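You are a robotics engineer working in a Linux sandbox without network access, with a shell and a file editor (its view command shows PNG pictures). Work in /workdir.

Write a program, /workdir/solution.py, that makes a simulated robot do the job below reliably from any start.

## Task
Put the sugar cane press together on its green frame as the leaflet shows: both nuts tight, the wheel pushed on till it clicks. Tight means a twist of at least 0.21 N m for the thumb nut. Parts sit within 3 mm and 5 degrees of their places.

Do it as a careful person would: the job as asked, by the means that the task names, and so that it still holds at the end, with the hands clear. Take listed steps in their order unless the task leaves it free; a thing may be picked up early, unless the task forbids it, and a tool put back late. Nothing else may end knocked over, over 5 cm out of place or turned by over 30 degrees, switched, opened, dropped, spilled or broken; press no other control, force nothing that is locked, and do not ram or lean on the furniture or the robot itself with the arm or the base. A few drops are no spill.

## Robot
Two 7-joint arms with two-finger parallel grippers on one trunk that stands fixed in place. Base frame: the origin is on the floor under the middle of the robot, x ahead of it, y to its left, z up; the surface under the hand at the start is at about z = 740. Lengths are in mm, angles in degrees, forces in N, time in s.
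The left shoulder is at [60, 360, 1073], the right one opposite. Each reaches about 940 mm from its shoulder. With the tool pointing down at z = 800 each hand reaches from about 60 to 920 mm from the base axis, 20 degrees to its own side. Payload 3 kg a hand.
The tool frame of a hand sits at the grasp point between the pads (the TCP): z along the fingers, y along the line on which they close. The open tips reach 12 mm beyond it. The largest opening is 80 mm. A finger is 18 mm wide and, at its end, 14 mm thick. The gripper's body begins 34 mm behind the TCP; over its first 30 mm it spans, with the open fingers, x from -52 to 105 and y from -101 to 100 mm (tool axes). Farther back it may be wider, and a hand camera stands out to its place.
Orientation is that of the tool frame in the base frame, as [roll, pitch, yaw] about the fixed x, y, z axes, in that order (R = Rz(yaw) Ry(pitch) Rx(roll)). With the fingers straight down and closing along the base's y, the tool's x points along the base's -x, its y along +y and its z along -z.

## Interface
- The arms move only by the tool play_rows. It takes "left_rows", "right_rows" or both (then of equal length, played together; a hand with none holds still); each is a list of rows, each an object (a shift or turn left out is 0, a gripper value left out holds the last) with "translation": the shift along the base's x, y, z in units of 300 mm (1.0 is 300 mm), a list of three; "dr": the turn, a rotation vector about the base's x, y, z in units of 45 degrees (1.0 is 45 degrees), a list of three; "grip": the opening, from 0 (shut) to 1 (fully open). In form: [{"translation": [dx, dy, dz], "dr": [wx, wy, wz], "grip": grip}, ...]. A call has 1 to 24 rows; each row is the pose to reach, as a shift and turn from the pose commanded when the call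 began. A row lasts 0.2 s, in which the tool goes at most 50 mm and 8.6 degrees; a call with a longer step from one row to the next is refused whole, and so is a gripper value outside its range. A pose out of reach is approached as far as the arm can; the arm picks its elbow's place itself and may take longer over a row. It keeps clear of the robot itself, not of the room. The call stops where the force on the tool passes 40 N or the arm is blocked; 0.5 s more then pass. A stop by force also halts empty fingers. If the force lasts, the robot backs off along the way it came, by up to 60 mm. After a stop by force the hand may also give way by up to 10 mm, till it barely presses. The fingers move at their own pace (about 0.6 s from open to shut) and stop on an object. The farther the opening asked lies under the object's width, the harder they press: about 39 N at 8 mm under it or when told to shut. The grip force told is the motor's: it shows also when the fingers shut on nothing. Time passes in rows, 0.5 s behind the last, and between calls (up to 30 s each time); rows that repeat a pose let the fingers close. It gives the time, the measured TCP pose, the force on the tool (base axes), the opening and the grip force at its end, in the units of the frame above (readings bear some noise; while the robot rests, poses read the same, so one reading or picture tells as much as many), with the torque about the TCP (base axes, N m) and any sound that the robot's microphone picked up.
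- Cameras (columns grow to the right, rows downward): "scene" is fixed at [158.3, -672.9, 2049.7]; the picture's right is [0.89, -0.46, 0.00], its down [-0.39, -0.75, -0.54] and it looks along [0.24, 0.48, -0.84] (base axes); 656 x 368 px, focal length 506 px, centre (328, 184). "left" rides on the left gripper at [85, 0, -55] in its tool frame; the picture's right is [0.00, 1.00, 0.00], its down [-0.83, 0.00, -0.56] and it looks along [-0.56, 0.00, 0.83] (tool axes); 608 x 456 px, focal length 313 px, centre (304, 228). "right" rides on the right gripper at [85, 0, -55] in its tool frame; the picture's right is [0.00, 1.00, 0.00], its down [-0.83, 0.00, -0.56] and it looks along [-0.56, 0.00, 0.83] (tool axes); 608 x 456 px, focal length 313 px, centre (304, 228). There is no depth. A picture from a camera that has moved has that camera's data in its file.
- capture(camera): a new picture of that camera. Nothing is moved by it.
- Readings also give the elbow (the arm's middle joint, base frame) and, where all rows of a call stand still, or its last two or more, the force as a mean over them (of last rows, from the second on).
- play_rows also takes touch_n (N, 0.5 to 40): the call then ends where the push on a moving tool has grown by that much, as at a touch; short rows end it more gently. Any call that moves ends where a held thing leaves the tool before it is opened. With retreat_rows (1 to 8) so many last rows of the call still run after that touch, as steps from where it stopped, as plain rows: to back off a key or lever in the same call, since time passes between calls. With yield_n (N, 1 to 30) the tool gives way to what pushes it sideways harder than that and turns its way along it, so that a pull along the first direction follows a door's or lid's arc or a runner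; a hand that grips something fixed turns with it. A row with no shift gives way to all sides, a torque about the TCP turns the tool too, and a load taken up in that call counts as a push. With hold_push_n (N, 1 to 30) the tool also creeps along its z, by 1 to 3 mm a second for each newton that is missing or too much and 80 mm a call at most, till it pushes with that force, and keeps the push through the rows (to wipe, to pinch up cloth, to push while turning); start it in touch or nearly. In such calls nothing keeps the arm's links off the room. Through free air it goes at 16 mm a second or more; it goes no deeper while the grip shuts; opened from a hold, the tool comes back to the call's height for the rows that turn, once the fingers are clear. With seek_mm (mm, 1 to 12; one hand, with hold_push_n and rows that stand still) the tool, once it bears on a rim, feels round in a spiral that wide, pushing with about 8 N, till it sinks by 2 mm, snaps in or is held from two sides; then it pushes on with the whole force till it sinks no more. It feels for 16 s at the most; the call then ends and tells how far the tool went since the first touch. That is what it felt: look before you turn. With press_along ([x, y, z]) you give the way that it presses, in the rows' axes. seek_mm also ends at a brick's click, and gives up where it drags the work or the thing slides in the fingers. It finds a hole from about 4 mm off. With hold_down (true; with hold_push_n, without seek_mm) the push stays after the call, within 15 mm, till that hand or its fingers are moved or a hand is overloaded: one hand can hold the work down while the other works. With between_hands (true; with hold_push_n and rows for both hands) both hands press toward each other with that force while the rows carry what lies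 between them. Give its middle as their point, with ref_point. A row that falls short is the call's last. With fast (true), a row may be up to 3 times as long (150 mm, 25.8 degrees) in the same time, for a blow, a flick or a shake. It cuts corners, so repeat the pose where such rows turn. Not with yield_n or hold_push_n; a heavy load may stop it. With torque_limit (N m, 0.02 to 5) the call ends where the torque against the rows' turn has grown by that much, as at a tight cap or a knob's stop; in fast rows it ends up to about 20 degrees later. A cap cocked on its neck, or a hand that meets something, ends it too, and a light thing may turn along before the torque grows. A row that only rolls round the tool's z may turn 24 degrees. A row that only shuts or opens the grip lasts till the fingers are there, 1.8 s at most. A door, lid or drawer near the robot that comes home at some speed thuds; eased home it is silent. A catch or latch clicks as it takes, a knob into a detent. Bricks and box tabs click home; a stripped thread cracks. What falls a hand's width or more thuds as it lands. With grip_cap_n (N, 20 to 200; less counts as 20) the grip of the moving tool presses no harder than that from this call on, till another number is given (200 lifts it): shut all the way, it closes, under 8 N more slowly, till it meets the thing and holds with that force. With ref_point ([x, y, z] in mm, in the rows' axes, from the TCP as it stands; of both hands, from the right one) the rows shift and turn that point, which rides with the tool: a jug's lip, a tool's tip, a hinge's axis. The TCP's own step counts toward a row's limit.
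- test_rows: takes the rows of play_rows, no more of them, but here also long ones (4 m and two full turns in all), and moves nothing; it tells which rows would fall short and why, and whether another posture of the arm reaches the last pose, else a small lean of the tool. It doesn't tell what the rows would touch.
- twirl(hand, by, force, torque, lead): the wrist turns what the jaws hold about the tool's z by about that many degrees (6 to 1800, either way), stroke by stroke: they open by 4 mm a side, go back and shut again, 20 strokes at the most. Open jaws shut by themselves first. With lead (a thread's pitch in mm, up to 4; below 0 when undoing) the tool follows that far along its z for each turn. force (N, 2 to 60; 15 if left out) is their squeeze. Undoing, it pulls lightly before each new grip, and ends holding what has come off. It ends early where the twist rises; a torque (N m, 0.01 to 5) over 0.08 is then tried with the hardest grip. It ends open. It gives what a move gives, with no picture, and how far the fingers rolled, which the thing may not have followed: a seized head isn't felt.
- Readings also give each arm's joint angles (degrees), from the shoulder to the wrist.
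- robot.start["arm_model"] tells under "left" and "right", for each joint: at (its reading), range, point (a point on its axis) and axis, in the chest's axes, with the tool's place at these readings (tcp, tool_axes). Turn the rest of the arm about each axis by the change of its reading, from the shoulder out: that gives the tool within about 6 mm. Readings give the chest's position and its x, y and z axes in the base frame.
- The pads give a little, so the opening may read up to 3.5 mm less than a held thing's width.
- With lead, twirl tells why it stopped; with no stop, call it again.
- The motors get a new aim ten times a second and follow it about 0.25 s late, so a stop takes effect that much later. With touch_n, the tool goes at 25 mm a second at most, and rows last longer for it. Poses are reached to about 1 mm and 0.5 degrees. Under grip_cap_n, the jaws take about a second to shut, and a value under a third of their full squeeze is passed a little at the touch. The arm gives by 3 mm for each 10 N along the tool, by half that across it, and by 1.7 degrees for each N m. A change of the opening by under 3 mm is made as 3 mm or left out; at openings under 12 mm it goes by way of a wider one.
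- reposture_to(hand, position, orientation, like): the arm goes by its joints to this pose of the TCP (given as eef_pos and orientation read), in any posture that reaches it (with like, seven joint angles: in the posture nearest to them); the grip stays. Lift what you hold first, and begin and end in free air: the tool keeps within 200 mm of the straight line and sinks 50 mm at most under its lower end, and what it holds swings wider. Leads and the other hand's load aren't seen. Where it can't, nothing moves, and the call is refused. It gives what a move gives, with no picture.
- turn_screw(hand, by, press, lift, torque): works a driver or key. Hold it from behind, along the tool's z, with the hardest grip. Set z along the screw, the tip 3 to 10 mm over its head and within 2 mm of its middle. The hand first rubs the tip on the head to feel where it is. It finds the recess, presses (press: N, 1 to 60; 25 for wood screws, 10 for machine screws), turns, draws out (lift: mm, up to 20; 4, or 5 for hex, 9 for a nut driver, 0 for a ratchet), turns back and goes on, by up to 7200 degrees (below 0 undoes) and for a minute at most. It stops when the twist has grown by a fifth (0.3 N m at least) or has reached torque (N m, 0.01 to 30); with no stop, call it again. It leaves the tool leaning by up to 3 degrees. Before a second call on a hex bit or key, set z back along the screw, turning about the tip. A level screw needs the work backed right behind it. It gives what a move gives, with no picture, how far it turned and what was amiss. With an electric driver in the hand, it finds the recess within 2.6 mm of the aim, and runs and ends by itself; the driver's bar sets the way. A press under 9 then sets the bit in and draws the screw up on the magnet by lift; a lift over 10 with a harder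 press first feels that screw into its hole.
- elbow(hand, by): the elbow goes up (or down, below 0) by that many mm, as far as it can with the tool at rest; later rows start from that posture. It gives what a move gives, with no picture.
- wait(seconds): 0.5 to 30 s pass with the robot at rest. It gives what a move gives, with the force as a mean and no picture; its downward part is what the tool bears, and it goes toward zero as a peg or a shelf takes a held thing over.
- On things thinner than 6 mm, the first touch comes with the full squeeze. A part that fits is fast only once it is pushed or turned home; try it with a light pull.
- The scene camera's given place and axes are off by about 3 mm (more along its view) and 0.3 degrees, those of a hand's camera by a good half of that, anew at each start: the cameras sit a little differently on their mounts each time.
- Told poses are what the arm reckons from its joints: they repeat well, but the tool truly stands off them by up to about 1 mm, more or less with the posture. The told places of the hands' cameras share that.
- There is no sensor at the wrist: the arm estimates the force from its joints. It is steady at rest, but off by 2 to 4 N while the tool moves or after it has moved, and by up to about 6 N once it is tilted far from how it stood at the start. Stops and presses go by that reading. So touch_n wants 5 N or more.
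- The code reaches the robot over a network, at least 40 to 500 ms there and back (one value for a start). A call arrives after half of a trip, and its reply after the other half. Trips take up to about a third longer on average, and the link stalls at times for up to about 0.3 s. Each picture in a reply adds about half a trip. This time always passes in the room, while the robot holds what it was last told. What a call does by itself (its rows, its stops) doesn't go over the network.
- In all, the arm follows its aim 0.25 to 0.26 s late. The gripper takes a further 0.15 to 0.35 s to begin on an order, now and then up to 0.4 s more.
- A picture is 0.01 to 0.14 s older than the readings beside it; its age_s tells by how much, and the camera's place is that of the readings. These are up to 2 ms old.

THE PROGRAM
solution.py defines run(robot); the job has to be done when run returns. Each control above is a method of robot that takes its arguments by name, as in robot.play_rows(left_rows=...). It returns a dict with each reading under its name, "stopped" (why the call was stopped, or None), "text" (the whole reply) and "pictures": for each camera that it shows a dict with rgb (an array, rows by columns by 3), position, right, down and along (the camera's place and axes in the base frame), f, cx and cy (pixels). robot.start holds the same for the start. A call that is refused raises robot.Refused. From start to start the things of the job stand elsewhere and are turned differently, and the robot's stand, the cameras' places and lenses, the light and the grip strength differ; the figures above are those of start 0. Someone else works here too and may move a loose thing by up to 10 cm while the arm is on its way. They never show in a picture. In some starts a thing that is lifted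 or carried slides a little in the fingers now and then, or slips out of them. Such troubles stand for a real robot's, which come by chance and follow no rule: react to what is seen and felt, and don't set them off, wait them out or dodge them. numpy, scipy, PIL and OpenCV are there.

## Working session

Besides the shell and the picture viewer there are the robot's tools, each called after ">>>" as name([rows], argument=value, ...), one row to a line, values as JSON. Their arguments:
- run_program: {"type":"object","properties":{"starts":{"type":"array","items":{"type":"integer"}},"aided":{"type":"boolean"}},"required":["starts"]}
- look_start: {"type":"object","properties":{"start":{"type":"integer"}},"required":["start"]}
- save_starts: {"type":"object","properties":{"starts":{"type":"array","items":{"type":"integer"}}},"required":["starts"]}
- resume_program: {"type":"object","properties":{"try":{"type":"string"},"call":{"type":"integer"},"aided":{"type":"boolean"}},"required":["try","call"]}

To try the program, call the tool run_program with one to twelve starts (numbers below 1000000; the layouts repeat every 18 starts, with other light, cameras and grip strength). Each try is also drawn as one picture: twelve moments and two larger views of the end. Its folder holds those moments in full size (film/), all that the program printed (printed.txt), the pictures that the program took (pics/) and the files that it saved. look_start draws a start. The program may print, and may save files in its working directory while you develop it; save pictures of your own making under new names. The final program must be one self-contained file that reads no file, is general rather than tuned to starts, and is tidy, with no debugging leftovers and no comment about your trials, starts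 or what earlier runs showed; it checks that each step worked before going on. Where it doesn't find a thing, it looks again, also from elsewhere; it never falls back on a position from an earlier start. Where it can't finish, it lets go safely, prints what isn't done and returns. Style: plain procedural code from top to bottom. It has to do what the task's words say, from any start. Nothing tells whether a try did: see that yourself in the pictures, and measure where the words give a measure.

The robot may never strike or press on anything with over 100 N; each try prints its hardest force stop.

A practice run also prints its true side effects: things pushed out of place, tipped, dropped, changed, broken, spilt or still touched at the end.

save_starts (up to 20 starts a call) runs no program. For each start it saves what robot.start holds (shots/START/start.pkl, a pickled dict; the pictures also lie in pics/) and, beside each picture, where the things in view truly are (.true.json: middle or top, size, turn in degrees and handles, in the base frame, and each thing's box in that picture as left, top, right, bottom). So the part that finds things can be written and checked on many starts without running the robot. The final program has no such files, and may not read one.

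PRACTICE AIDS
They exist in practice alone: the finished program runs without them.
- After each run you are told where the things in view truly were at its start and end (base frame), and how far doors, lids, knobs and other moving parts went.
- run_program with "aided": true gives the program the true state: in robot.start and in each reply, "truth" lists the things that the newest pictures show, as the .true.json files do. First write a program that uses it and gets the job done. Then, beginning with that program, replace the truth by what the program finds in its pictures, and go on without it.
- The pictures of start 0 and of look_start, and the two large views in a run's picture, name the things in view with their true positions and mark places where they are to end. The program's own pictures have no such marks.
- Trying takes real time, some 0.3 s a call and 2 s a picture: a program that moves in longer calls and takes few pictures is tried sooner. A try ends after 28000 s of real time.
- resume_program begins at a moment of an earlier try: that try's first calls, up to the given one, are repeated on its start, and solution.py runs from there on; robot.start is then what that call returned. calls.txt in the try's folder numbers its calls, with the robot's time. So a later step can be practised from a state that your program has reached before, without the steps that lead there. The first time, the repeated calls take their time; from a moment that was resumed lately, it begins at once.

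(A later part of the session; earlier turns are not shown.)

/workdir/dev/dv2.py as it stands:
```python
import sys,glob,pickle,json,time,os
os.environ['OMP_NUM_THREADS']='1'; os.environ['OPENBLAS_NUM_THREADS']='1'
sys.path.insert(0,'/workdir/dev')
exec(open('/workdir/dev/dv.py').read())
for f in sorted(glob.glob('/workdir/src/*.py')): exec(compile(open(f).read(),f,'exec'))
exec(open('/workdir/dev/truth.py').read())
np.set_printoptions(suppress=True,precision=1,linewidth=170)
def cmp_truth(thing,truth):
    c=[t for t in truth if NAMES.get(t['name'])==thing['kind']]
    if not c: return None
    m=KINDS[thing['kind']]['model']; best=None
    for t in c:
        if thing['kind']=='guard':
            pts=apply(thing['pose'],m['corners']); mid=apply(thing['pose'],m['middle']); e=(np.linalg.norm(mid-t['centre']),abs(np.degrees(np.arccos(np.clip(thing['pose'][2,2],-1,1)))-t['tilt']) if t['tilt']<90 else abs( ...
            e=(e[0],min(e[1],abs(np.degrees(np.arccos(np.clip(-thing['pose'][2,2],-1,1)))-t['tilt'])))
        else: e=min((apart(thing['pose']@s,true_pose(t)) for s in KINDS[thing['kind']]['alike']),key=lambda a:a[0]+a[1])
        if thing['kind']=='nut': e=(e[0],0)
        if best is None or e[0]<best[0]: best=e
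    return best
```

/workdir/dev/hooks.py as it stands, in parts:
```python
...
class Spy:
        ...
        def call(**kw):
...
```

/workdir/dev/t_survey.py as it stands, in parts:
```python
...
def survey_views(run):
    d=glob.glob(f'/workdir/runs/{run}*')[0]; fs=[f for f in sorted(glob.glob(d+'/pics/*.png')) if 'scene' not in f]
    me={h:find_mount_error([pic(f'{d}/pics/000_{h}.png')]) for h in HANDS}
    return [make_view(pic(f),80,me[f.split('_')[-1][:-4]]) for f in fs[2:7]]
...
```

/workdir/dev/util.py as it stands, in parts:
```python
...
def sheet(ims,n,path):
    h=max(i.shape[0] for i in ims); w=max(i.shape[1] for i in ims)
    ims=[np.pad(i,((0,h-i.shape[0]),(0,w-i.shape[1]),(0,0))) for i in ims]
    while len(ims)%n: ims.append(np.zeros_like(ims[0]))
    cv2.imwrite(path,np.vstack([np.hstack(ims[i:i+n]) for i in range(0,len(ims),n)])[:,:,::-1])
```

>>> run_program(starts=[144,145,146,147,148,149])

```text
start 144: the program ran to its end; ended at 1248 s after 496 calls; force stops 0; side effects: none; picture: runs/033_start144/film.png
truly, at the start (base frame, mm): juice pan middle [415.0, 75.0, 755.0], turned 179.0 degrees; strainer middle [455.0, 485.0, 758.0], turned -139.0 degrees; plain roller middle [631.0, 286.0, 776.0], turned -103.0 degrees; drive roller middle [704.0, 256.0, 776.0], turned -103.0 degrees; bronze bearing middle [684.0, -94.0, 764.0], turned -138.0 degrees; nylon bearing middle [454.0, -73.0, 755.0], turned -153.0 degrees; bronze bearing middle [525.0, 155.0, 764.0], turned 36.0 degrees; nylon bearing middle [610.0, -170.0, 755.0], turned -105.0 degrees; finger guard middle [703.0, 11.0, 753.0], turned -57.0 degrees; top plate middle [407.0, -294.0, 754.0], turned -90.0 degrees; thumb nut middle [413.0, 340.0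, 748.0], turned 12.0 degrees; thumb nut middle [510.0, -108.0, 748.0], turned -114.0 degrees; hand wheel middle [567.0, -315.0, 772.0], turned -64.0 degrees; roller rest middle [666.0, 262.0, 759.0], turned -103.0 degrees; guard stand middle [700.0, -290.0, 754.0], turned -90.0 degrees
truly, at the end (base frame, mm): juice pan middle [580.0, 40.0, 767.0], turned 90.0 degrees; strainer middle [578.0, 41.0, 774.0], turned 90.0 degrees; plain roller middle [615.0, 57.0, 825.0], turned 180.0 degrees; drive roller middle [616.0, 44.0, 877.0], turned -180.0 degrees; bronze bearing middle [615.0, 104.0, 851.0], turned 90.0 degrees; bronze bearing middle [615.0, -23.0, 851.0], turned 90.0 degrees; nylon bearing middle [615.0, -23.0, 890.0], turned -90.0 degrees; finger guard middle [560.0, 39.0, 852.0], turned 90.0 degrees; top plate middle [616.0, 40.0, 919.0], turned -90.0 degrees; thumb nut middle [641.0, -23.0, 921.0], turned 22.0 degrees; thumb nut middle [589.0, 103.0, 921.0], turned -71.0 degrees; hand wheel middle [616.0, -76.0, 874.0], turned 1.0 degrees
Setback: the wheel is out of the fingers.
All parts of the press are in their places.

start 145: the program ran to its end; ended at 1154 s after 450 calls; force stops 0; side effects: none; picture: runs/033_start145/film.png
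truly, at the start (base frame, mm): juice pan middle [392.0, 219.0, 755.0], turned -15.0 degrees; strainer middle [379.0, 431.0, 758.0], turned 124.0 degrees; plain roller middle [553.0, 274.0, 776.0], turned -91.0 degrees; drive roller middle [631.0, 260.0, 776.0], turned -91.0 degrees; bronze bearing middle [662.0, 45.0, 764.0], turned 91.0 degrees; nylon bearing middle [571.0, -146.0, 755.0], turned 155.0 degrees; bronze bearing middle [317.0, -72.0, 764.0], turned -11.0 degrees; nylon bearing middle [331.0, -146.0, 755.0], turned 97.0 degrees; finger guard middle [677.0, -186.0, 753.0], turned 89.0 degrees; top plate middle [311.0, -362.0, 754.0], turned -97.0 degrees; thumb nut middle [609.0, 96.0, 748.0], turned 175.0 degrees; thumb nut middle [313.0, -17.0, 748.0], turned 77.0 degrees; hand wheel middle [468.0, -347.0, 772.0], turned -60.0 degrees; roller rest middle [591.0, 257.0, 759.0], turned -91.0 degrees; guard stand middle [605.0, -287.0, 754.0], turned -92.0 degrees; leaflet middle [817.0, -56.0, 873.0], turned -90.0 degrees
truly, at the end (base frame, mm): juice pan middle [480.0, -10.0, 767.0], turned -90.0 degrees; strainer middle [479.0, -10.0, 774.0], turned 90.0 degrees; plain roller middle [515.0, 7.0, 825.0], turned -180.0 degrees; drive roller middle [516.0, -6.0, 877.0], turned -180.0 degrees; bronze bearing middle [515.0, 54.0, 851.0], turned -90.0 degrees; nylon bearing middle [515.0, -73.0, 890.0], turned 90.0 degrees; bronze bearing middle [515.0, -73.0, 851.0], turned 91.0 degrees; nylon bearing middle [515.0, 54.0, 890.0], turned -90.0 degrees; finger guard middle [461.0, -11.0, 852.0], turned -90.0 degrees; top plate middle [515.0, -9.0, 919.0], turned -90.0 degrees; thumb nut middle [541.0, -73.0, 921.0], turned -115.0 degrees; thumb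 nut middle [489.0, 53.0, 921.0], turned 95.0 degrees; hand wheel middle [516.0, -126.0, 874.0], turned 1.0 degrees
All parts of the press are in their places.

start 146: the program ran to its end; ended at 1194 s after 472 calls; force stops 0; side effects: none; picture: runs/033_start146/film.png
truly, at the start (base frame, mm): juice pan middle [364.0, 201.0, 755.0], turned -91.0 degrees; strainer middle [386.0, 395.0, 758.0], turned 146.0 degrees; plain roller middle [518.0, 306.0, 776.0], turned -100.0 degrees; drive roller middle [593.0, 279.0, 776.0], turned -100.0 degrees; bronze bearing middle [320.0, 5.0, 764.0], turned 114.0 degrees; nylon bearing middle [317.0, -61.0, 755.0], turned 147.0 degrees; bronze bearing middle [619.0, -266.0, 764.0], turned -65.0 degrees; nylon bearing middle [634.0, -96.0, 755.0], turned 58.0 degrees; finger guard middle [683.0, -321.0, 755.0], turned 48.0 degrees; top plate middle [308.0, -265.0, 754.0], turned -84.0 degrees; thumb nut middle [320.0, 96.0, 748.0], turned 77.0 degrees; thumb nut middle [379.0, 104.0, 748.0], turned -161.0 degrees; hand wheel middle [468.0, -347.0, 772.0], turned -60.0 degrees; leaflet middle [789.0, 57.0, 873.0], turned -93.0 degrees; roller rest middle [554.0, 283.0, 759.0], turned -100.0 degrees; guard stand middle [639.0, -385.0, 754.0], turned -67.0 degrees
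truly, at the end (base frame, mm): juice pan middle [480.0, -11.0, 767.0], turned -90.0 degrees; strainer middle [479.0, -9.0, 774.0], turned 90.0 degrees; plain roller middle [515.0, 7.0, 825.0], turned 180.0 degrees; drive roller middle [516.0, -6.0, 877.0], turned -180.0 degrees; bronze bearing middle [515.0, 53.0, 851.0], turned -90.0 degrees; nylon bearing middle [515.0, -73.0, 890.0], turned 90.0 degrees; bronze bearing middle [515.0, -73.0, 851.0], turned 90.0 degrees; nylon bearing middle [515.0, 53.0, 890.0], turned 90.0 degrees; finger guard middle [461.0, -10.0, 852.0], turned -90.0 degrees; top plate middle [515.0, -9.0, 919.0], turned -90.0 degrees; thumb nut middle [489.0, 53.0, 921.0], turned 79.0 degrees; thumb nut middle [541.0, -73.0, 921.0], turned -166.0 degrees; hand wheel middle [516.0, -126.0, 874.0], turned 0.0 degrees
Setback: the nylon bearing is not where it was.
All parts of the press are in their places.

start 147: the program ran to its end; ended at 1171 s after 381 calls; force stops 0; side effects: none; picture: runs/033_start147/film.png
truly, at the start (base frame, mm): juice pan middle [506.0, 255.0, 755.0], turned 91.0 degrees; strainer middle [499.0, 438.0, 758.0], turned 153.0 degrees; plain roller middle [659.0, 378.0, 776.0], turned -106.0 degrees; drive roller middle [731.0, 344.0, 776.0], turned -106.0 degrees; bronze bearing middle [795.0, 50.0, 764.0], turned -105.0 degrees; nylon bearing middle [778.0, -21.0, 755.0], turned -166.0 degrees; bronze bearing middle [764.0, -174.0, 764.0], turned 38.0 degrees; nylon bearing middle [752.0, -79.0, 755.0], turned 91.0 degrees; finger guard middle [883.0, -387.0, 753.0], turned 64.0 degrees; top plate middle [469.0, -305.0, 754.0], turned -91.0 degrees; thumb nut middle [510.0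, 126.0, 748.0], turned -172.0 degrees; thumb nut middle [713.0, 157.0, 748.0], turned -7.0 degrees; hand wheel middle [630.0, -208.0, 772.0], turned -77.0 degrees; roller rest middle [692.0, 352.0, 759.0], turned -106.0 degrees; guard stand middle [750.0, -290.0, 754.0], turned -90.0 degrees
truly, at the end (base frame, mm): 
Setback: the nylon bearing is out of the fingers.
Setback: the fingers missed the nylon bearing.
Setback: the nylon bearing does not lie as it seemed to.
Setback: the nylon bearing is out of reach.
Setback: the nylon bearing is out of reach.
Setback: the nylon bearing is not where it was.
Setback: the nylon bearing is out of reach.
Setback: the nylon bearing is out of reach.
Setback: the nylon bearing is out of reach.
Setback: the nylon bearing is out of reach.
Setback: the nylon bearing is out of reach.
Setback: the nylon bearing is out of reach.
Setback: the nylon bearing is out of reach.
Setback: the nylon bearing is out of reach.
Setback: the nylon bearing is out of reach.
Not done: nylon bearing, nylon bearing, guard, top plate, nut, nut, wheel.

start 148: the program ran to its end; ended at 1214 s after 474 calls; force stops 0; side effects: none; picture: runs/033_start148/film.png
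truly, at the start (base frame, mm): juice pan middle [412.0, 177.0, 755.0], turned -97.0 degrees; strainer middle [421.0, 394.0, 758.0], turned 100.0 degrees; plain roller middle [581.0, 295.0, 776.0], turned -84.0 degrees; drive roller middle [659.0, 289.0, 776.0], turned -84.0 degrees; bronze bearing middle [585.0, -245.0, 764.0], turned -86.0 degrees; nylon bearing middle [367.0, -109.0, 755.0], turned -82.0 degrees; bronze bearing middle [429.0, -216.0, 764.0], turned -4.0 degrees; nylon bearing middle [381.0, 46.0, 755.0], turned 9.0 degrees; finger guard middle [660.0, -240.0, 753.0], turned -88.0 degrees; top plate middle [363.0, -359.0, 754.0], turned -87.0 degrees; thumb nut middle [363.0, -18.0, 748.0], turned 168.0 degrees; thumb nut middle [593.0, 141.0, 748.0], turned -115.0 degrees; hand wheel middle [511.0, -385.0, 772.0], turned -72.0 degrees; guard stand middle [680.0, -381.0, 754.0], turned -80.0 degrees; roller rest middle [621.0, 283.0, 759.0], turned -84.0 degrees; leaflet middle [854.0, -61.0, 873.0], turned -85.0 degrees
truly, at the end (base frame, mm): juice pan middle [529.0, -10.0, 767.0], turned -90.0 degrees; strainer middle [529.0, -10.0, 774.0], turned 90.0 degrees; plain roller middle [565.0, 7.0, 825.0], turned 180.0 degrees; drive roller middle [565.0, -5.0, 877.0], turned -180.0 degrees; bronze bearing middle [565.0, 54.0, 851.0], turned -90.0 degrees; nylon bearing middle [565.0, -73.0, 890.0], turned -90.0 degrees; bronze bearing middle [565.0, -73.0, 851.0], turned 90.0 degrees; nylon bearing middle [565.0, 53.0, 890.0], turned 90.0 degrees; finger guard middle [510.0, -11.0, 852.0], turned 90.0 degrees; top plate middle [565.0, -9.0, 919.0], turned -90.0 degrees; thumb nut middle [591.0, -73.0, 921.0], turned 71.0 degrees; thumb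 nut middle [539.0, 53.0, 921.0], turned 38.0 degrees; hand wheel middle [566.0, -126.0, 874.0], turned 1.0 degrees
All parts of the press are in their places.

start 149: the program ran to its end; ended at 1427 s after 545 calls; force stops 0; side effects: none; picture: runs/033_start149/film.png
truly, at the start (base frame, mm): juice pan middle [420.0, 91.0, 755.0], turned 80.0 degrees; strainer middle [393.0, 272.0, 758.0], turned -120.0 degrees; plain roller middle [551.0, 170.0, 776.0], turned -85.0 degrees; drive roller middle [630.0, 164.0, 776.0], turned -85.0 degrees; bronze bearing middle [634.0, -302.0, 764.0], turned -149.0 degrees; nylon bearing middle [329.0, -67.0, 755.0], turned -133.0 degrees; bronze bearing middle [547.0, -282.0, 764.0], turned 90.0 degrees; nylon bearing middle [349.0, -174.0, 755.0], turned 92.0 degrees; finger guard middle [789.0, -504.0, 753.0], turned 73.0 degrees; top plate middle [315.0, -411.0, 754.0], turned -96.0 degrees; thumb nut middle [312.0, -9.0, 748.0], turned -50.0 degrees; thumb nut middle [319.0, -293.0, 748.0], turned 3.0 degrees; hand wheel middle [473.0, -451.0, 772.0], turned -48.0 degrees; guard stand middle [647.0, -453.0, 754.0], turned -79.0 degrees; leaflet middle [813.0, -44.0, 873.0], turned -96.0 degrees; roller rest middle [591.0, 158.0, 759.0], turned -85.0 degrees
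truly, at the end (base frame, mm): juice pan middle [480.0, -109.0, 767.0], turned 90.0 degrees; strainer middle [480.0, -109.0, 774.0], turned -90.0 degrees; plain roller middle [515.0, -94.0, 825.0], turned -180.0 degrees; drive roller middle [516.0, -105.0, 877.0], turned 1.0 degrees; bronze bearing middle [515.0, -174.0, 851.0], turned -90.0 degrees; nylon bearing middle [515.0, -173.0, 890.0], turned 90.0 degrees; finger guard middle [461.0, -111.0, 852.0], turned -90.0 degrees; top plate middle [516.0, -110.0, 919.0], turned 89.0 degrees; thumb nut middle [489.0, -47.0, 921.0], turned -67.0 degrees; thumb nut middle [541.0, -173.0, 921.0], turned 41.0 degrees; hand wheel middle [516.0, -226.0, 874.0], turned 1.0 degrees
Setback: the robot refused a move: it found no way there; nothing moved.
Setback: the robot refused a move: it found no way there; nothing moved.
Setback: the robot refused a move: it found no way there; nothing moved.
Setback: the nut is out of the fingers.
Setback: the nut does not lie as it seemed to.
All parts of the press are in their places.
```

```bash
cd /workdir && ls runs/033_start147 runs/033_start147/film && ls runs/033_start147/pics | grep png | tail -70 | tr '\n' ' ' && grep -n "left the\|thud\|sound" runs/033_start147/calls.txt | head; sed -n 1,3p runs/033_start147/calls.txt; cat runs/033_start147/printed.txt | head -3
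```

```text
runs/033_start147:
calls.txt
film
film.png
pics
printed.txt
solution.py

runs/033_start147/film:
00_0s.png
01_51s.png
02_79s.png
03_141s.png
04_200s.png
05_288s.png
06_359s.png
07_447s.png
08_553s.png
09_767s.png
10_962s.png
11_1171s.png
195_right.png 205_right.png 207_right.png 209_right.png 212_right.png 217_right.png 222_left.png 224_left.png 229_left.png 239_left.png 241_left.png 245_left.png 250_left.png 254_left.png 257_left.png 261_left.png 268_left.png 270_left.png 273_left.png 279_left.png 284_left.png 286_left.png 295_left.png 297_left.png 303_left.png 305_left.png 309_right.png 312_right.png 315_left.png 317_left.png 319_left.png 322_left.png 324_left.png 327_right.png 329_right.png 335_left.png 340_left.png 343_left.png 346_left.png 348_left.png 350_left.png 353_right.png 355_right.png 359_left.png 361_left.png 363_left.png 365_left.png 368_left.png 371_left.png 374_right.png 376_right.png 379_left.png 381_left.png 384_left.png 386_left.png 388_left.png 390_left.png 393_right.png 396_right.png 399_left.png 402_left.png 404_left.png 407_left.png 409_left.png 411_left.png 415_right.png 417_right.png 420_left.png 422_left.png 424_left.png 1 2.3 s reposture_to
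2 4.8 s reposture_to
3 5.0 s capture
Setback: the nylon bearing is out of the fingers.
Setback: the fingers missed the nylon bearing.
Setback: the nylon bearing does not lie as it seemed to.
```

View /workdir/runs/033_start147/film.png

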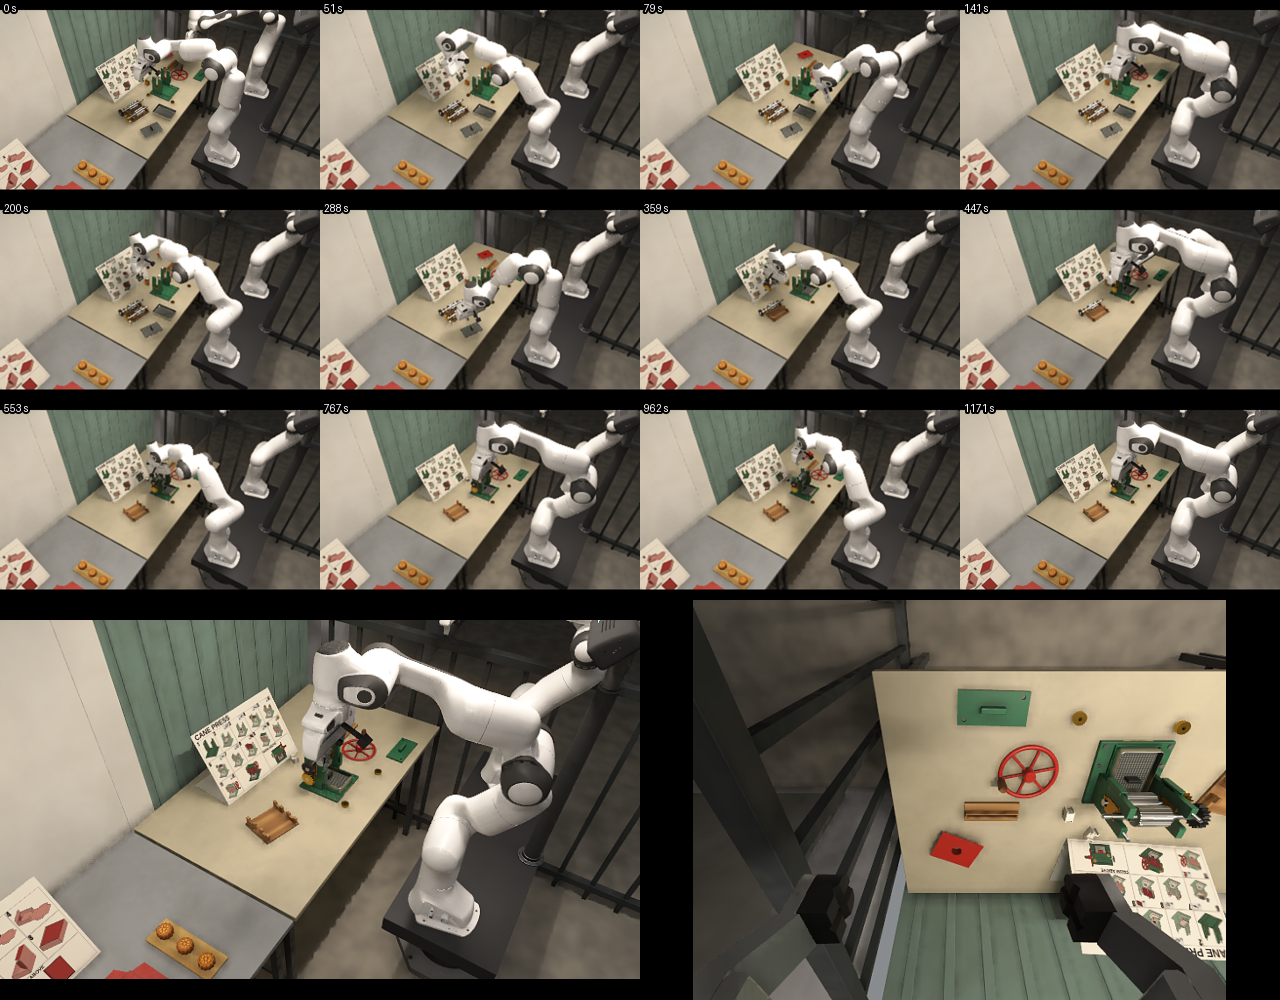

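```bash
cd /workdir && sed -n 195,300p runs/033_start147/calls.txt | awk '{printf "%s:%s:%s ", $1,$2,substr($4,1,4)}'; echo; cat dev/sh.py; cat dev/pic.py; ls runs/033_start147/pics | grep png | tr '\n' ' ' | cut -c1-900
```

```text
195:465.4:capt 196:468.2:play 197:469.4:play 198:471.0:play 199:471.1:capt 200:475.6:play 201:477.9:repo 202:479.2:repo 203:481.0:repo 204:482.8:repo 205:484.5:repo 206:486.3:repo 207:487.6:repo 208:488.8:repo 209:488.9:capt 210:492.1:play 211:492.2:capt 212:495.7:play 213:497.7:play 214:497.8:capt 215:501.2:play 216:506.8:play 217:508.2:play 218:509.4:play 219:509.5:capt 220:514.5:play 221:516.1:repo 222:518.6:repo 223:518.7:capt 224:524.1:play 225:524.2:capt 226:526.9:play 227:528.6:play 228:530.2:play 229:530.3:capt 230:533.7:repo 231:534.9:repo 232:536.8:repo 233:537.9:repo 234:539.1:repo 235:540.6:repo 236:540.8:capt 237:543.3:play 238:543.4:capt 239:545.9:play 240:549.8:play 241:550.0:capt 242:552.6:play 243:554.2:play 244:555.4:play 245:556.6:play 246:556.7:capt 247:563.3:play 248:564.9:play 249:566.3:repo 250:569.1:repo 251:569.2:capt 252:574.1:play 253:574.2:capt 254:576.7:play 255:578.0:play 256:579.2:play 257:580.4:play 258:588.7:play 259:590.5:repo 260:591.8:repo 261:591.9:capt 262:596.9:play 263:597.0:capt 264:628.6:play 265:630.2:repo 266:632.6:repo 267:634.0:play 268:634.1:capt 269:636.6:repo 270:636.7:capt 271:640.2:repo 272:643.4:repo 273:645.0:play 274:645.1:capt 275:676.6:repo 276:676.7:capt 277:679.9:repo 278:683.7:repo 279:683.8:capt 280:686.9:repo 281:687.0:capt 282:689.4:repo 283:689.5:capt 284:722.0:repo 285:722.1:capt 286:724.0:repo 287:724.1:capt 288:727.2:repo 289:730.5:repo 290:730.6:capt 291:733.6:repo 292:733.7:capt 293:766.9:repo 294:768.1:play 295:772.7:repo 296:775.3:play 297:775.4:capt 298:777.5:play 299:781.5:repo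 300:782.6:repo 
import sys,glob,cv2,numpy as np
sys.path.insert(0,'/workdir/dev')
from util import sheet
d=glob.glob(f'/workdir/runs/{sys.argv[1]}*')[0]; n=int(sys.argv[2]); sc=float(sys.argv[3])
ims=[]
for k in sys.argv[4:]:
    im=cv2.resize(cv2.imread(f'{d}/v{int(k):03d}.jpg')[:,:,::-1],None,fx=sc,fy=sc,interpolation=cv2.INTER_AREA).copy(); cv2.putText(im,k,(5,18),0,.6,(255,255,0),2); ims.append(im)
sheet(ims,n,'/tmp/a.png')
# pic(run,call) -> view of that capture call from pics/
exec(open('/workdir/dev/dv2.py').read())
from PIL import Image
def pic(run,call,opening=80,mount=None):
    R=f'/workdir/runs/{run}/'; caps=[int(l.split()[0]) for l in open(R+'calls.txt') if 'capture' in l]
    fs=sorted([f for f in glob.glob(R+'pics/*.json') if not os.path.basename(f).startswith('000')],key=lambda f:int(os.path.basename(f).split('_')[0]))
    f=fs[caps.index(call)]; j=json.load(open(f)); j['rgb']=np.array(Image.open(f[:-4]+'png').convert('RGB')); hand=f.split('_')[-1][:-5]
    if 'f' not in j: print(j.keys())
    s=json.load(open(R+f'pics/000_{hand}.json')); s['rgb']=np.array(Image.open(R+f'pics/000_{hand}.png').convert('RGB'))
    return make_view(j,opening,find_mount_error([s]))
000_left.png 000_right.png 000_scene.png 003_right.png 006_right.png 009_right.png 013_left.png 015_left.png 019_left.png 022_left.png 027_left.png 042_left.png 048_left.png 055_right.png 057_right.png 062_right.png 068_right.png 071_right.png 073_right.png 078_left.png 081_left.png 083_left.png 086_right.png 088_right.png 093_left.png 095_left.png 100_left.png 105_left.png 107_left.png 111_left.png 116_left.png 121_left.png 123_left.png 127_left.png 136_left.png 138_left.png 140_left.png 148_left.png 154_left.png 156_left.png 160_left.png 171_left.png 173_left.png 176_left.png 182_left.png 188_right.png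 191_right.png 195_right.png 205_right.png 207_right.png 209_right.png 212_right.png 217_right.png 222_left.png 224_left.png 229_left.png 239_left.png 241_left.png 245_left.png 250_left.png 254_left.png 257_left.png 261_left.png 268_left.png 270_left.png 273_left.png 279_left.png 284_left
```

```bash
cd /workdir && cat > dev/cs.py <<'E'
# contact sheet of a run's own pictures: python dev/cs.py RUN cols scale call...
import sys,glob,os,cv2,numpy as np
sys.path.insert(0,'/workdir/dev')
from util import sheet
R=glob.glob(f'/workdir/runs/{sys.argv[1]}*')[0]+'/'; n=int(sys.argv[2]); sc=float(sys.argv[3])
caps=[int(l.split()[0]) for l in open(R+'calls.txt') if 'capture' in l]
fs=sorted([f for f in glob.glob(R+'pics/*.png') if not os.path.basename(f).startswith('000')],key=lambda f:int(os.path.basename(f).split('_')[0]))
ims=[]
for k in sys.argv[4:]:
    im=cv2.imread(fs[caps.index(int(k))])[::-1,::-1,::-1]; im=(255*(im/255.)**.7).astype(np.uint8)
    im=cv2.resize(im,None,fx=sc,fy=sc,interpolation=cv2.INTER_CUBIC).copy(); cv2.putText(im,k,(5,18),0,.6,(255,255,0),2); ims.append(im)
sheet(ims,n,'/tmp/a.png')
E
python dev/cs.py 033_start147 3 0.85 251 253 261 263 268 270 274 276 279 281 283 297; sed -n 300,381p runs/033_start147/calls.txt | awk '{printf "%s:%s:%s ", $1,$2,substr($4,1,4)}'
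```

```text
300:782.6:repo 301:783.8:play 302:783.9:capt 303:786.7:repo 304:787.7:repo 305:787.8:capt 306:819.6:repo 307:819.8:capt 308:822.0:repo 309:822.1:capt 310:824.5:repo 311:824.6:capt 312:827.7:repo 313:831.0:repo 314:831.1:capt 315:862.4:repo 316:862.5:capt 317:865.7:repo 318:869.4:repo 319:869.5:capt 320:872.6:repo 321:872.7:capt 322:875.1:repo 323:875.2:capt 324:906.9:repo 325:907.0:capt 326:908.7:repo 327:910.7:repo 328:910.8:capt 329:912.4:repo 330:912.5:capt 331:915.8:repo 332:919.5:repo 333:919.6:capt 334:950.6:repo 335:950.8:capt 336:954.1:repo 337:957.5:repo 338:957.6:capt 339:959.9:repo 340:960.0:capt 341:962.4:repo 342:962.5:capt 343:993.7:repo 344:993.8:capt 345:996.1:repo 346:996.2:capt 347:998.8:repo 348:998.9:capt 349:1001.8:repo 350:1005.0:repo 351:1005.1:capt 352:1036.3:repo 353:1036.5:capt 354:1040.1:repo 355:1044.2:repo 356:1044.3:capt 357:1046.7:repo 358:1048.8:repo 359:1049.0:capt 360:1050.5:repo 361:1050.7:capt 362:1081.8:repo 363:1083.8:repo 364:1083.9:capt 365:1086.2:repo 366:1086.3:capt 367:1088.6:repo 368:1088.7:capt 369:1091.9:repo 370:1095.3:repo 371:1095.5:capt 372:1126.7:repo 373:1126.8:capt 374:1130.0:repo 375:1133.0:repo 376:1133.1:capt 377:1135.4:repo 378:1135.5:capt 379:1137.9:repo 380:1138.0:capt 381:1170.7:repo 
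```

View /tmp/a.png

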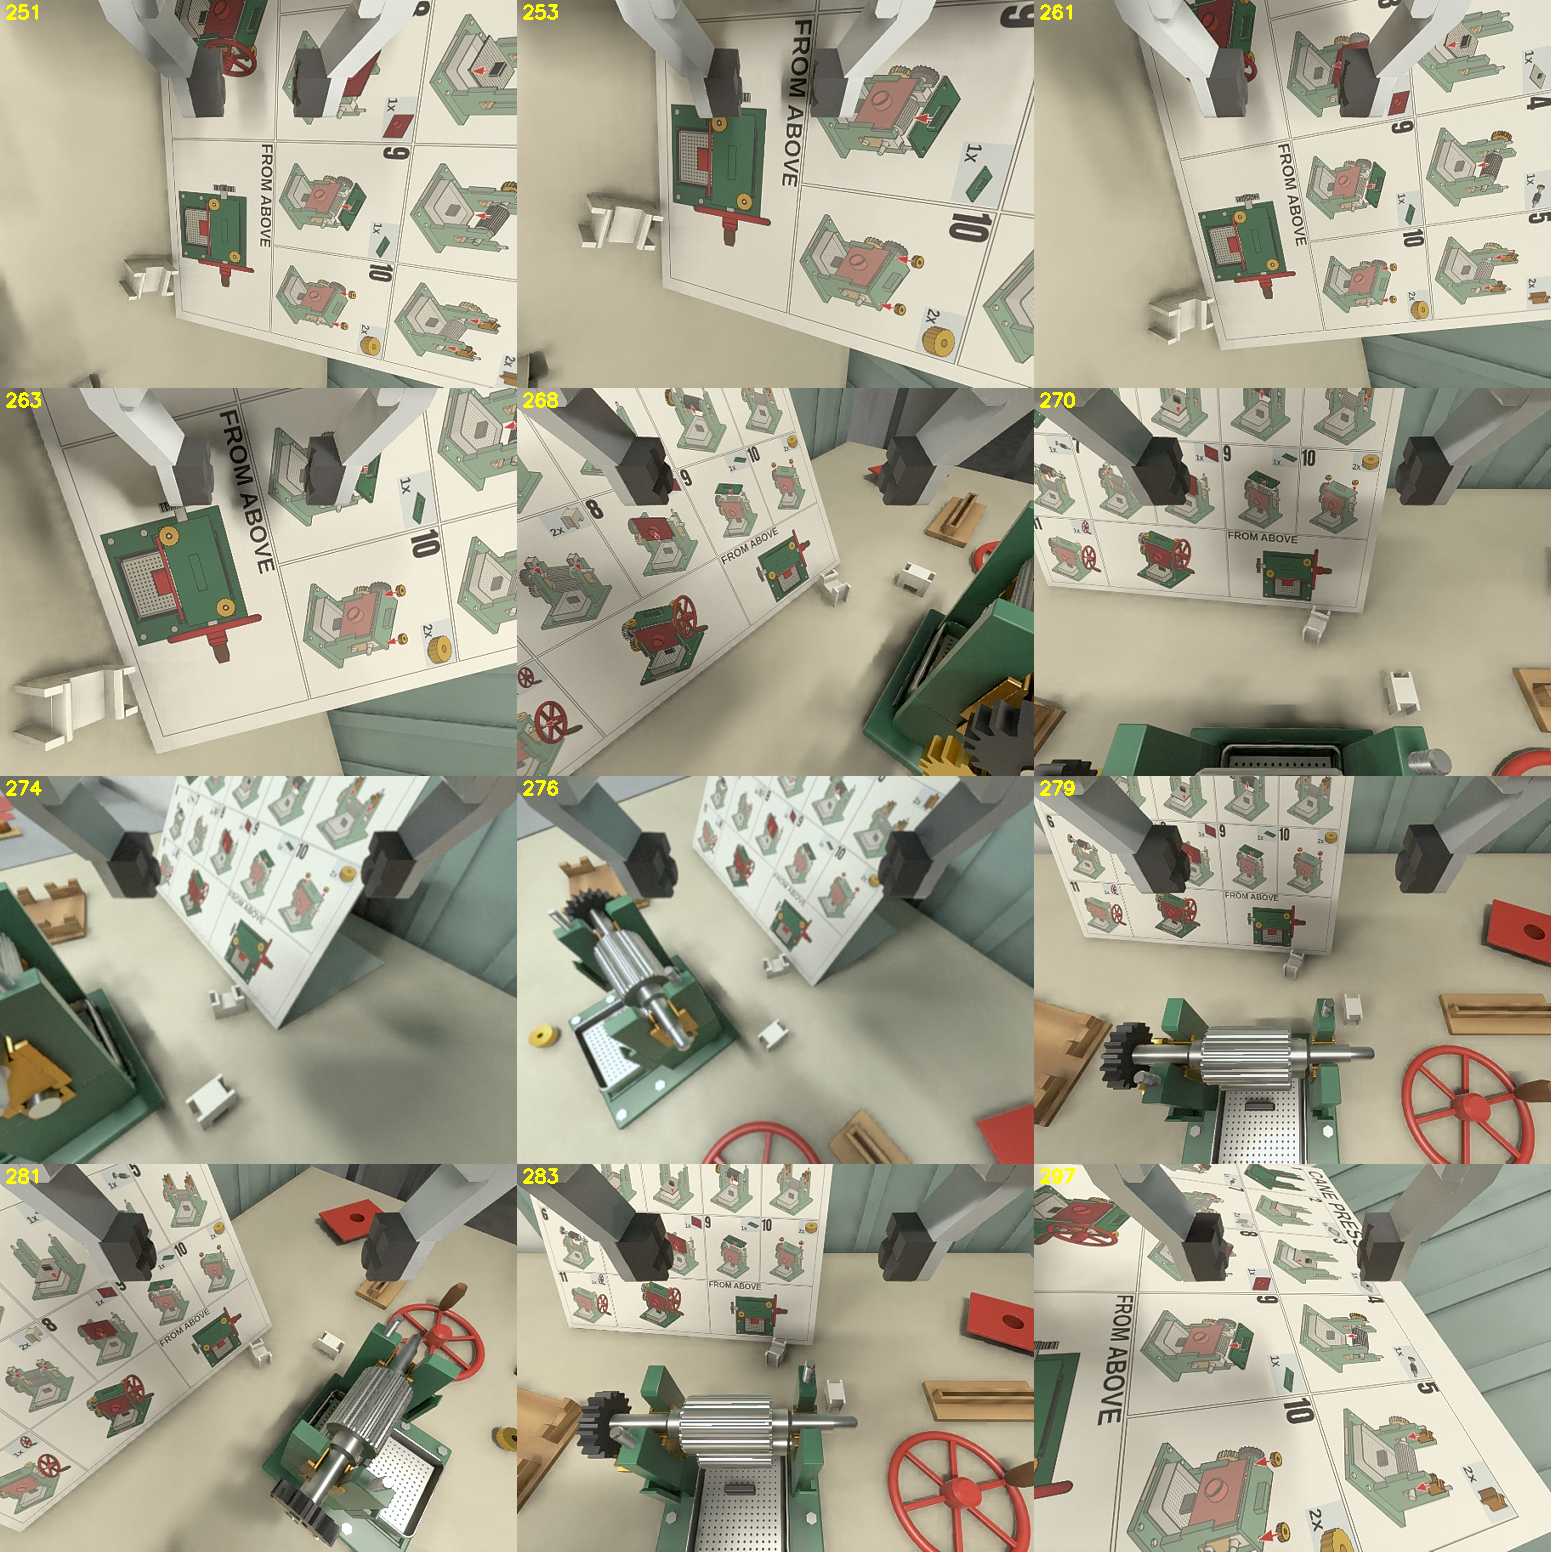

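```bash
cd /workdir && cat src/25_kinds.py | cut -c1-170; grep -n "def leaflet" -A12 src/20_models.py; cat dev/t_seq.py | head -50; cat dev/dv2.py; ls runs | grep -c . ; ls runs/*/r[0-9]*.pkl | wc -l
```

```text
def resting(model, tip=np.eye(4), height=0.0):
    """The pose of a thing that is tipped like this and lies on the table (or so far above it), over the origin."""
    x, y, _ = apply(tip, model["middle"])
    return shift(-x, -y, height - apply(tip, model["corners"])[:, 2].min()) @ tip


def kind(model, colour, alike=(), tips=(), lies=((np.eye(4), 0),), play=0.5, accent=None, faces_robot=False):
    """alike: the turns that leave it looking the same. lies: how it usually lies, as (tip, height over the table);
    tips: how it may lie after a fall. play: how many degrees and mm it may be off such a pose.
    accent: a second colour and the places that have it."""
    rests = [resting(model, *lie) for lie in lies]
    sizes = [ConvexHull(piece).area for piece in model["pieces"]]
    places = np.vstack([thinned(hull_skin(0.6 * piece + 0.4 * piece.mean(0), 3), 1 + int(60 * size / sum(sizes)))
                        for piece, size in zip(model["pieces"], sizes)])
    if accent:
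        places = places[np.linalg.norm(places - accent[1].mean(0), axis=1) > 22]
    return dict(model=model, colour=colour, paint=[(colour, places)] + [accent] * bool(accent), alike=[np.eye(4), *alike],
                rests=rests, falls=rests + [resting(model, tip) for tip in tips], play=play, faces_robot=faces_robot)


def headings(what, rest, step):
    """The headings, so many degrees apart, that tell a thing lying like this from itself."""
    return np.arange(0, 360 / sum(rest[2, :3] @ same[:3, :3] @ rest[2, :3] > 0.99 for same in what["alike"]), step)


def catalogue():
    half, gear = turn(z=180), lathe([(19, 105)], 1, sides=12)
    over = shift(z=24) @ turn(x=180) @ shift(z=-24)
    down, up = turn(y=-90), turn(y=90)
    guard_lies = [(down, 0), (up, 0), (np.eye(4), 0), (turn(y=20) @ down, 0), (turn(x=18) @ down, 0), (up, 25),
                  (turn(y=15) @ up, 0), (turn(x=15) @ up, 0), (np.eye(4), 10)]
    on_rest, rolled = [(np.eye(4), 10)], [turn(y=a) for a in range(15, 360, 15)]
    return {
        "frame": kind(frame_shape(), "green", faces_robot=True),
        "leaflet": kind(leaflet_shape(), "pale", faces_robot=True),
        "rest": kind(rest_shape(), "wood", alike=[half]),
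        "stand": kind(stand_shape(), "wood", alike=[half]),
        "pan": kind(pan_shape(), "pale", [half], [turn(x=180)]),
        "strainer": kind(strainer_shape(), "pale", [half], [turn(y=160)]),
        "plain roller": kind(roller_shape(81), "pale", rolled, [np.eye(4)], on_rest, accent=("brass", gear)),
        "drive roller": kind(roller_shape(85, [[(4, -106), (6, -103), (6, -85)]]), "pale", rolled, [np.eye(4)], on_rest,
                             accent=("dark", gear)),
        "bronze bearing": kind(bearing_shape(48, 6, 42), "brass", [half, over, half @ over], [turn(y=90), turn(x=90)]),
        "nylon bearing": kind(bearing_shape(29, 9, 29), "pale", [half], [turn(y=90), turn(x=90), turn(x=180)]),
        "guard": kind(guard_shape(), "red", alike=[turn(x=180)], lies=guard_lies, tips=[turn(x=90)], play=12),
        "top plate": kind(plate_shape(), "green", [half], [turn(x=180), turn(y=147)]),
        "nut": kind(nut_shape(), "brass", [turn(z=a) for a in range(30, 360, 30)], [turn(x=180), turn(x=90)]),
        "wheel": kind(wheel_shape(), "red", tips=[turn(y=158)], accent=("wood", lathe([(5, 45), (5, 60)], at=(70, 0, 0), sides=6))),
    }


KINDS = catalogue()
90:def leaflet_shape():
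91-    sheet = np.vstack([box((-97, -94), (-210, 210), (4,)), box((51, 54), (-210, 210), (265,))])
92-    return shape([sheet], 7, bare=[np.vstack([box((-90, 96), (-200, 200), (0,)), box((20,), (-200, 200), (190,))])])
# sequential see_load over logged hold pictures; compares the estimated tilt with the logged true tilt
exec(open('/workdir/dev/t_hold.py').read())
import re,os
import dv2; dv2.LOGFIT=lambda *a: R.append(a[4])
kind=sys.argv[1]; errs=[]
for run in sorted(sum([glob.glob('/workdir/runs/'+g) for g in sys.argv[2:]],[])):
    hold=None; out=[]
    for l in open(run+'/log.txt'):
        if 'PLAN' in l or 'again' in l: hold=None
        m=re.match(r'\[(\d+) .*hold '+kind+r' .*true\[(.*)\] tilt(\d+)',l)
        if not m or not os.path.exists(f'{run}/h{int(m[1]):03d}.pkl'): continue
        d=load_h(run.split('/')[-1],int(m[1])); v=d['view']
        if hold is None or apart(hold,d['hold'])[1]>30: hold=d['hold']; out.append('|')
        things=d['things']; th=min([t for t in things if t['kind']==d['kind']],key=lambda t:np.linalg.norm(t['pose'][:3,3]-(v['tool']@d['hold'])[:3,3]))
        arm=dict(load=th,hold=hold); R=[]; see_load(dict(things=things),arm,v); hold=arm['hold']
        t=np.degrees(np.arccos(min(1,abs((v['tool']@hold)[2,2])))); T=int(m[3]); T=min(T,180-T)
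        told=np.degrees(np.arccos(min(1,abs(d['pose'][2,2]))))
        errs.append((abs(t-T),abs(told-T))); out.append(f'{t:.1f}/{T}'+('!' if abs(t-T)>1.5 else ''))
    print(run.split('/')[-1],' '.join(out),flush=True)
e=np.array(errs); print('mean new/old',e.mean(0),'>1.5:',(e>1.5).sum(0),len(e))
import sys,glob,pickle,json,time,os
os.environ['OMP_NUM_THREADS']='1'; os.environ['OPENBLAS_NUM_THREADS']='1'
sys.path.insert(0,'/workdir/dev')
exec(open('/workdir/dev/dv.py').read())
for f in sorted(glob.glob('/workdir/src/*.py')): exec(compile(open(f).read(),f,'exec'))
exec(open('/workdir/dev/truth.py').read())
np.set_printoptions(suppress=True,precision=1,linewidth=170)
def cmp_truth(thing,truth):
    c=[t for t in truth if NAMES.get(t['name'])==thing['kind']]
    if not c: return None
    m=KINDS[thing['kind']]['model']; best=None
    for t in c:
        if thing['kind']=='guard':
            pts=apply(thing['pose'],m['corners']); mid=apply(thing['pose'],m['middle']); e=(np.linalg.norm(mid-t['centre']),abs(np.degrees(np.arccos(np.clip(thing['pose'][2,2],-1,1)))-t['tilt']) if t['tilt']<90 else abs(np.degrees(np.arccos(abs(thing['pose'][2,2])))-90))
            e=(e[0],min(e[1],abs(np.degrees(np.arccos(np.clip(-thing['pose'][2,2],-1,1)))-t['tilt'])))
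        else: e=min((apart(thing['pose']@s,true_pose(t)) for s in KINDS[thing['kind']]['alike']),key=lambda a:a[0]+a[1])
        if thing['kind']=='nut': e=(e[0],0)
        if best is None or e[0]<best[0]: best=e
    return best
94
78
```

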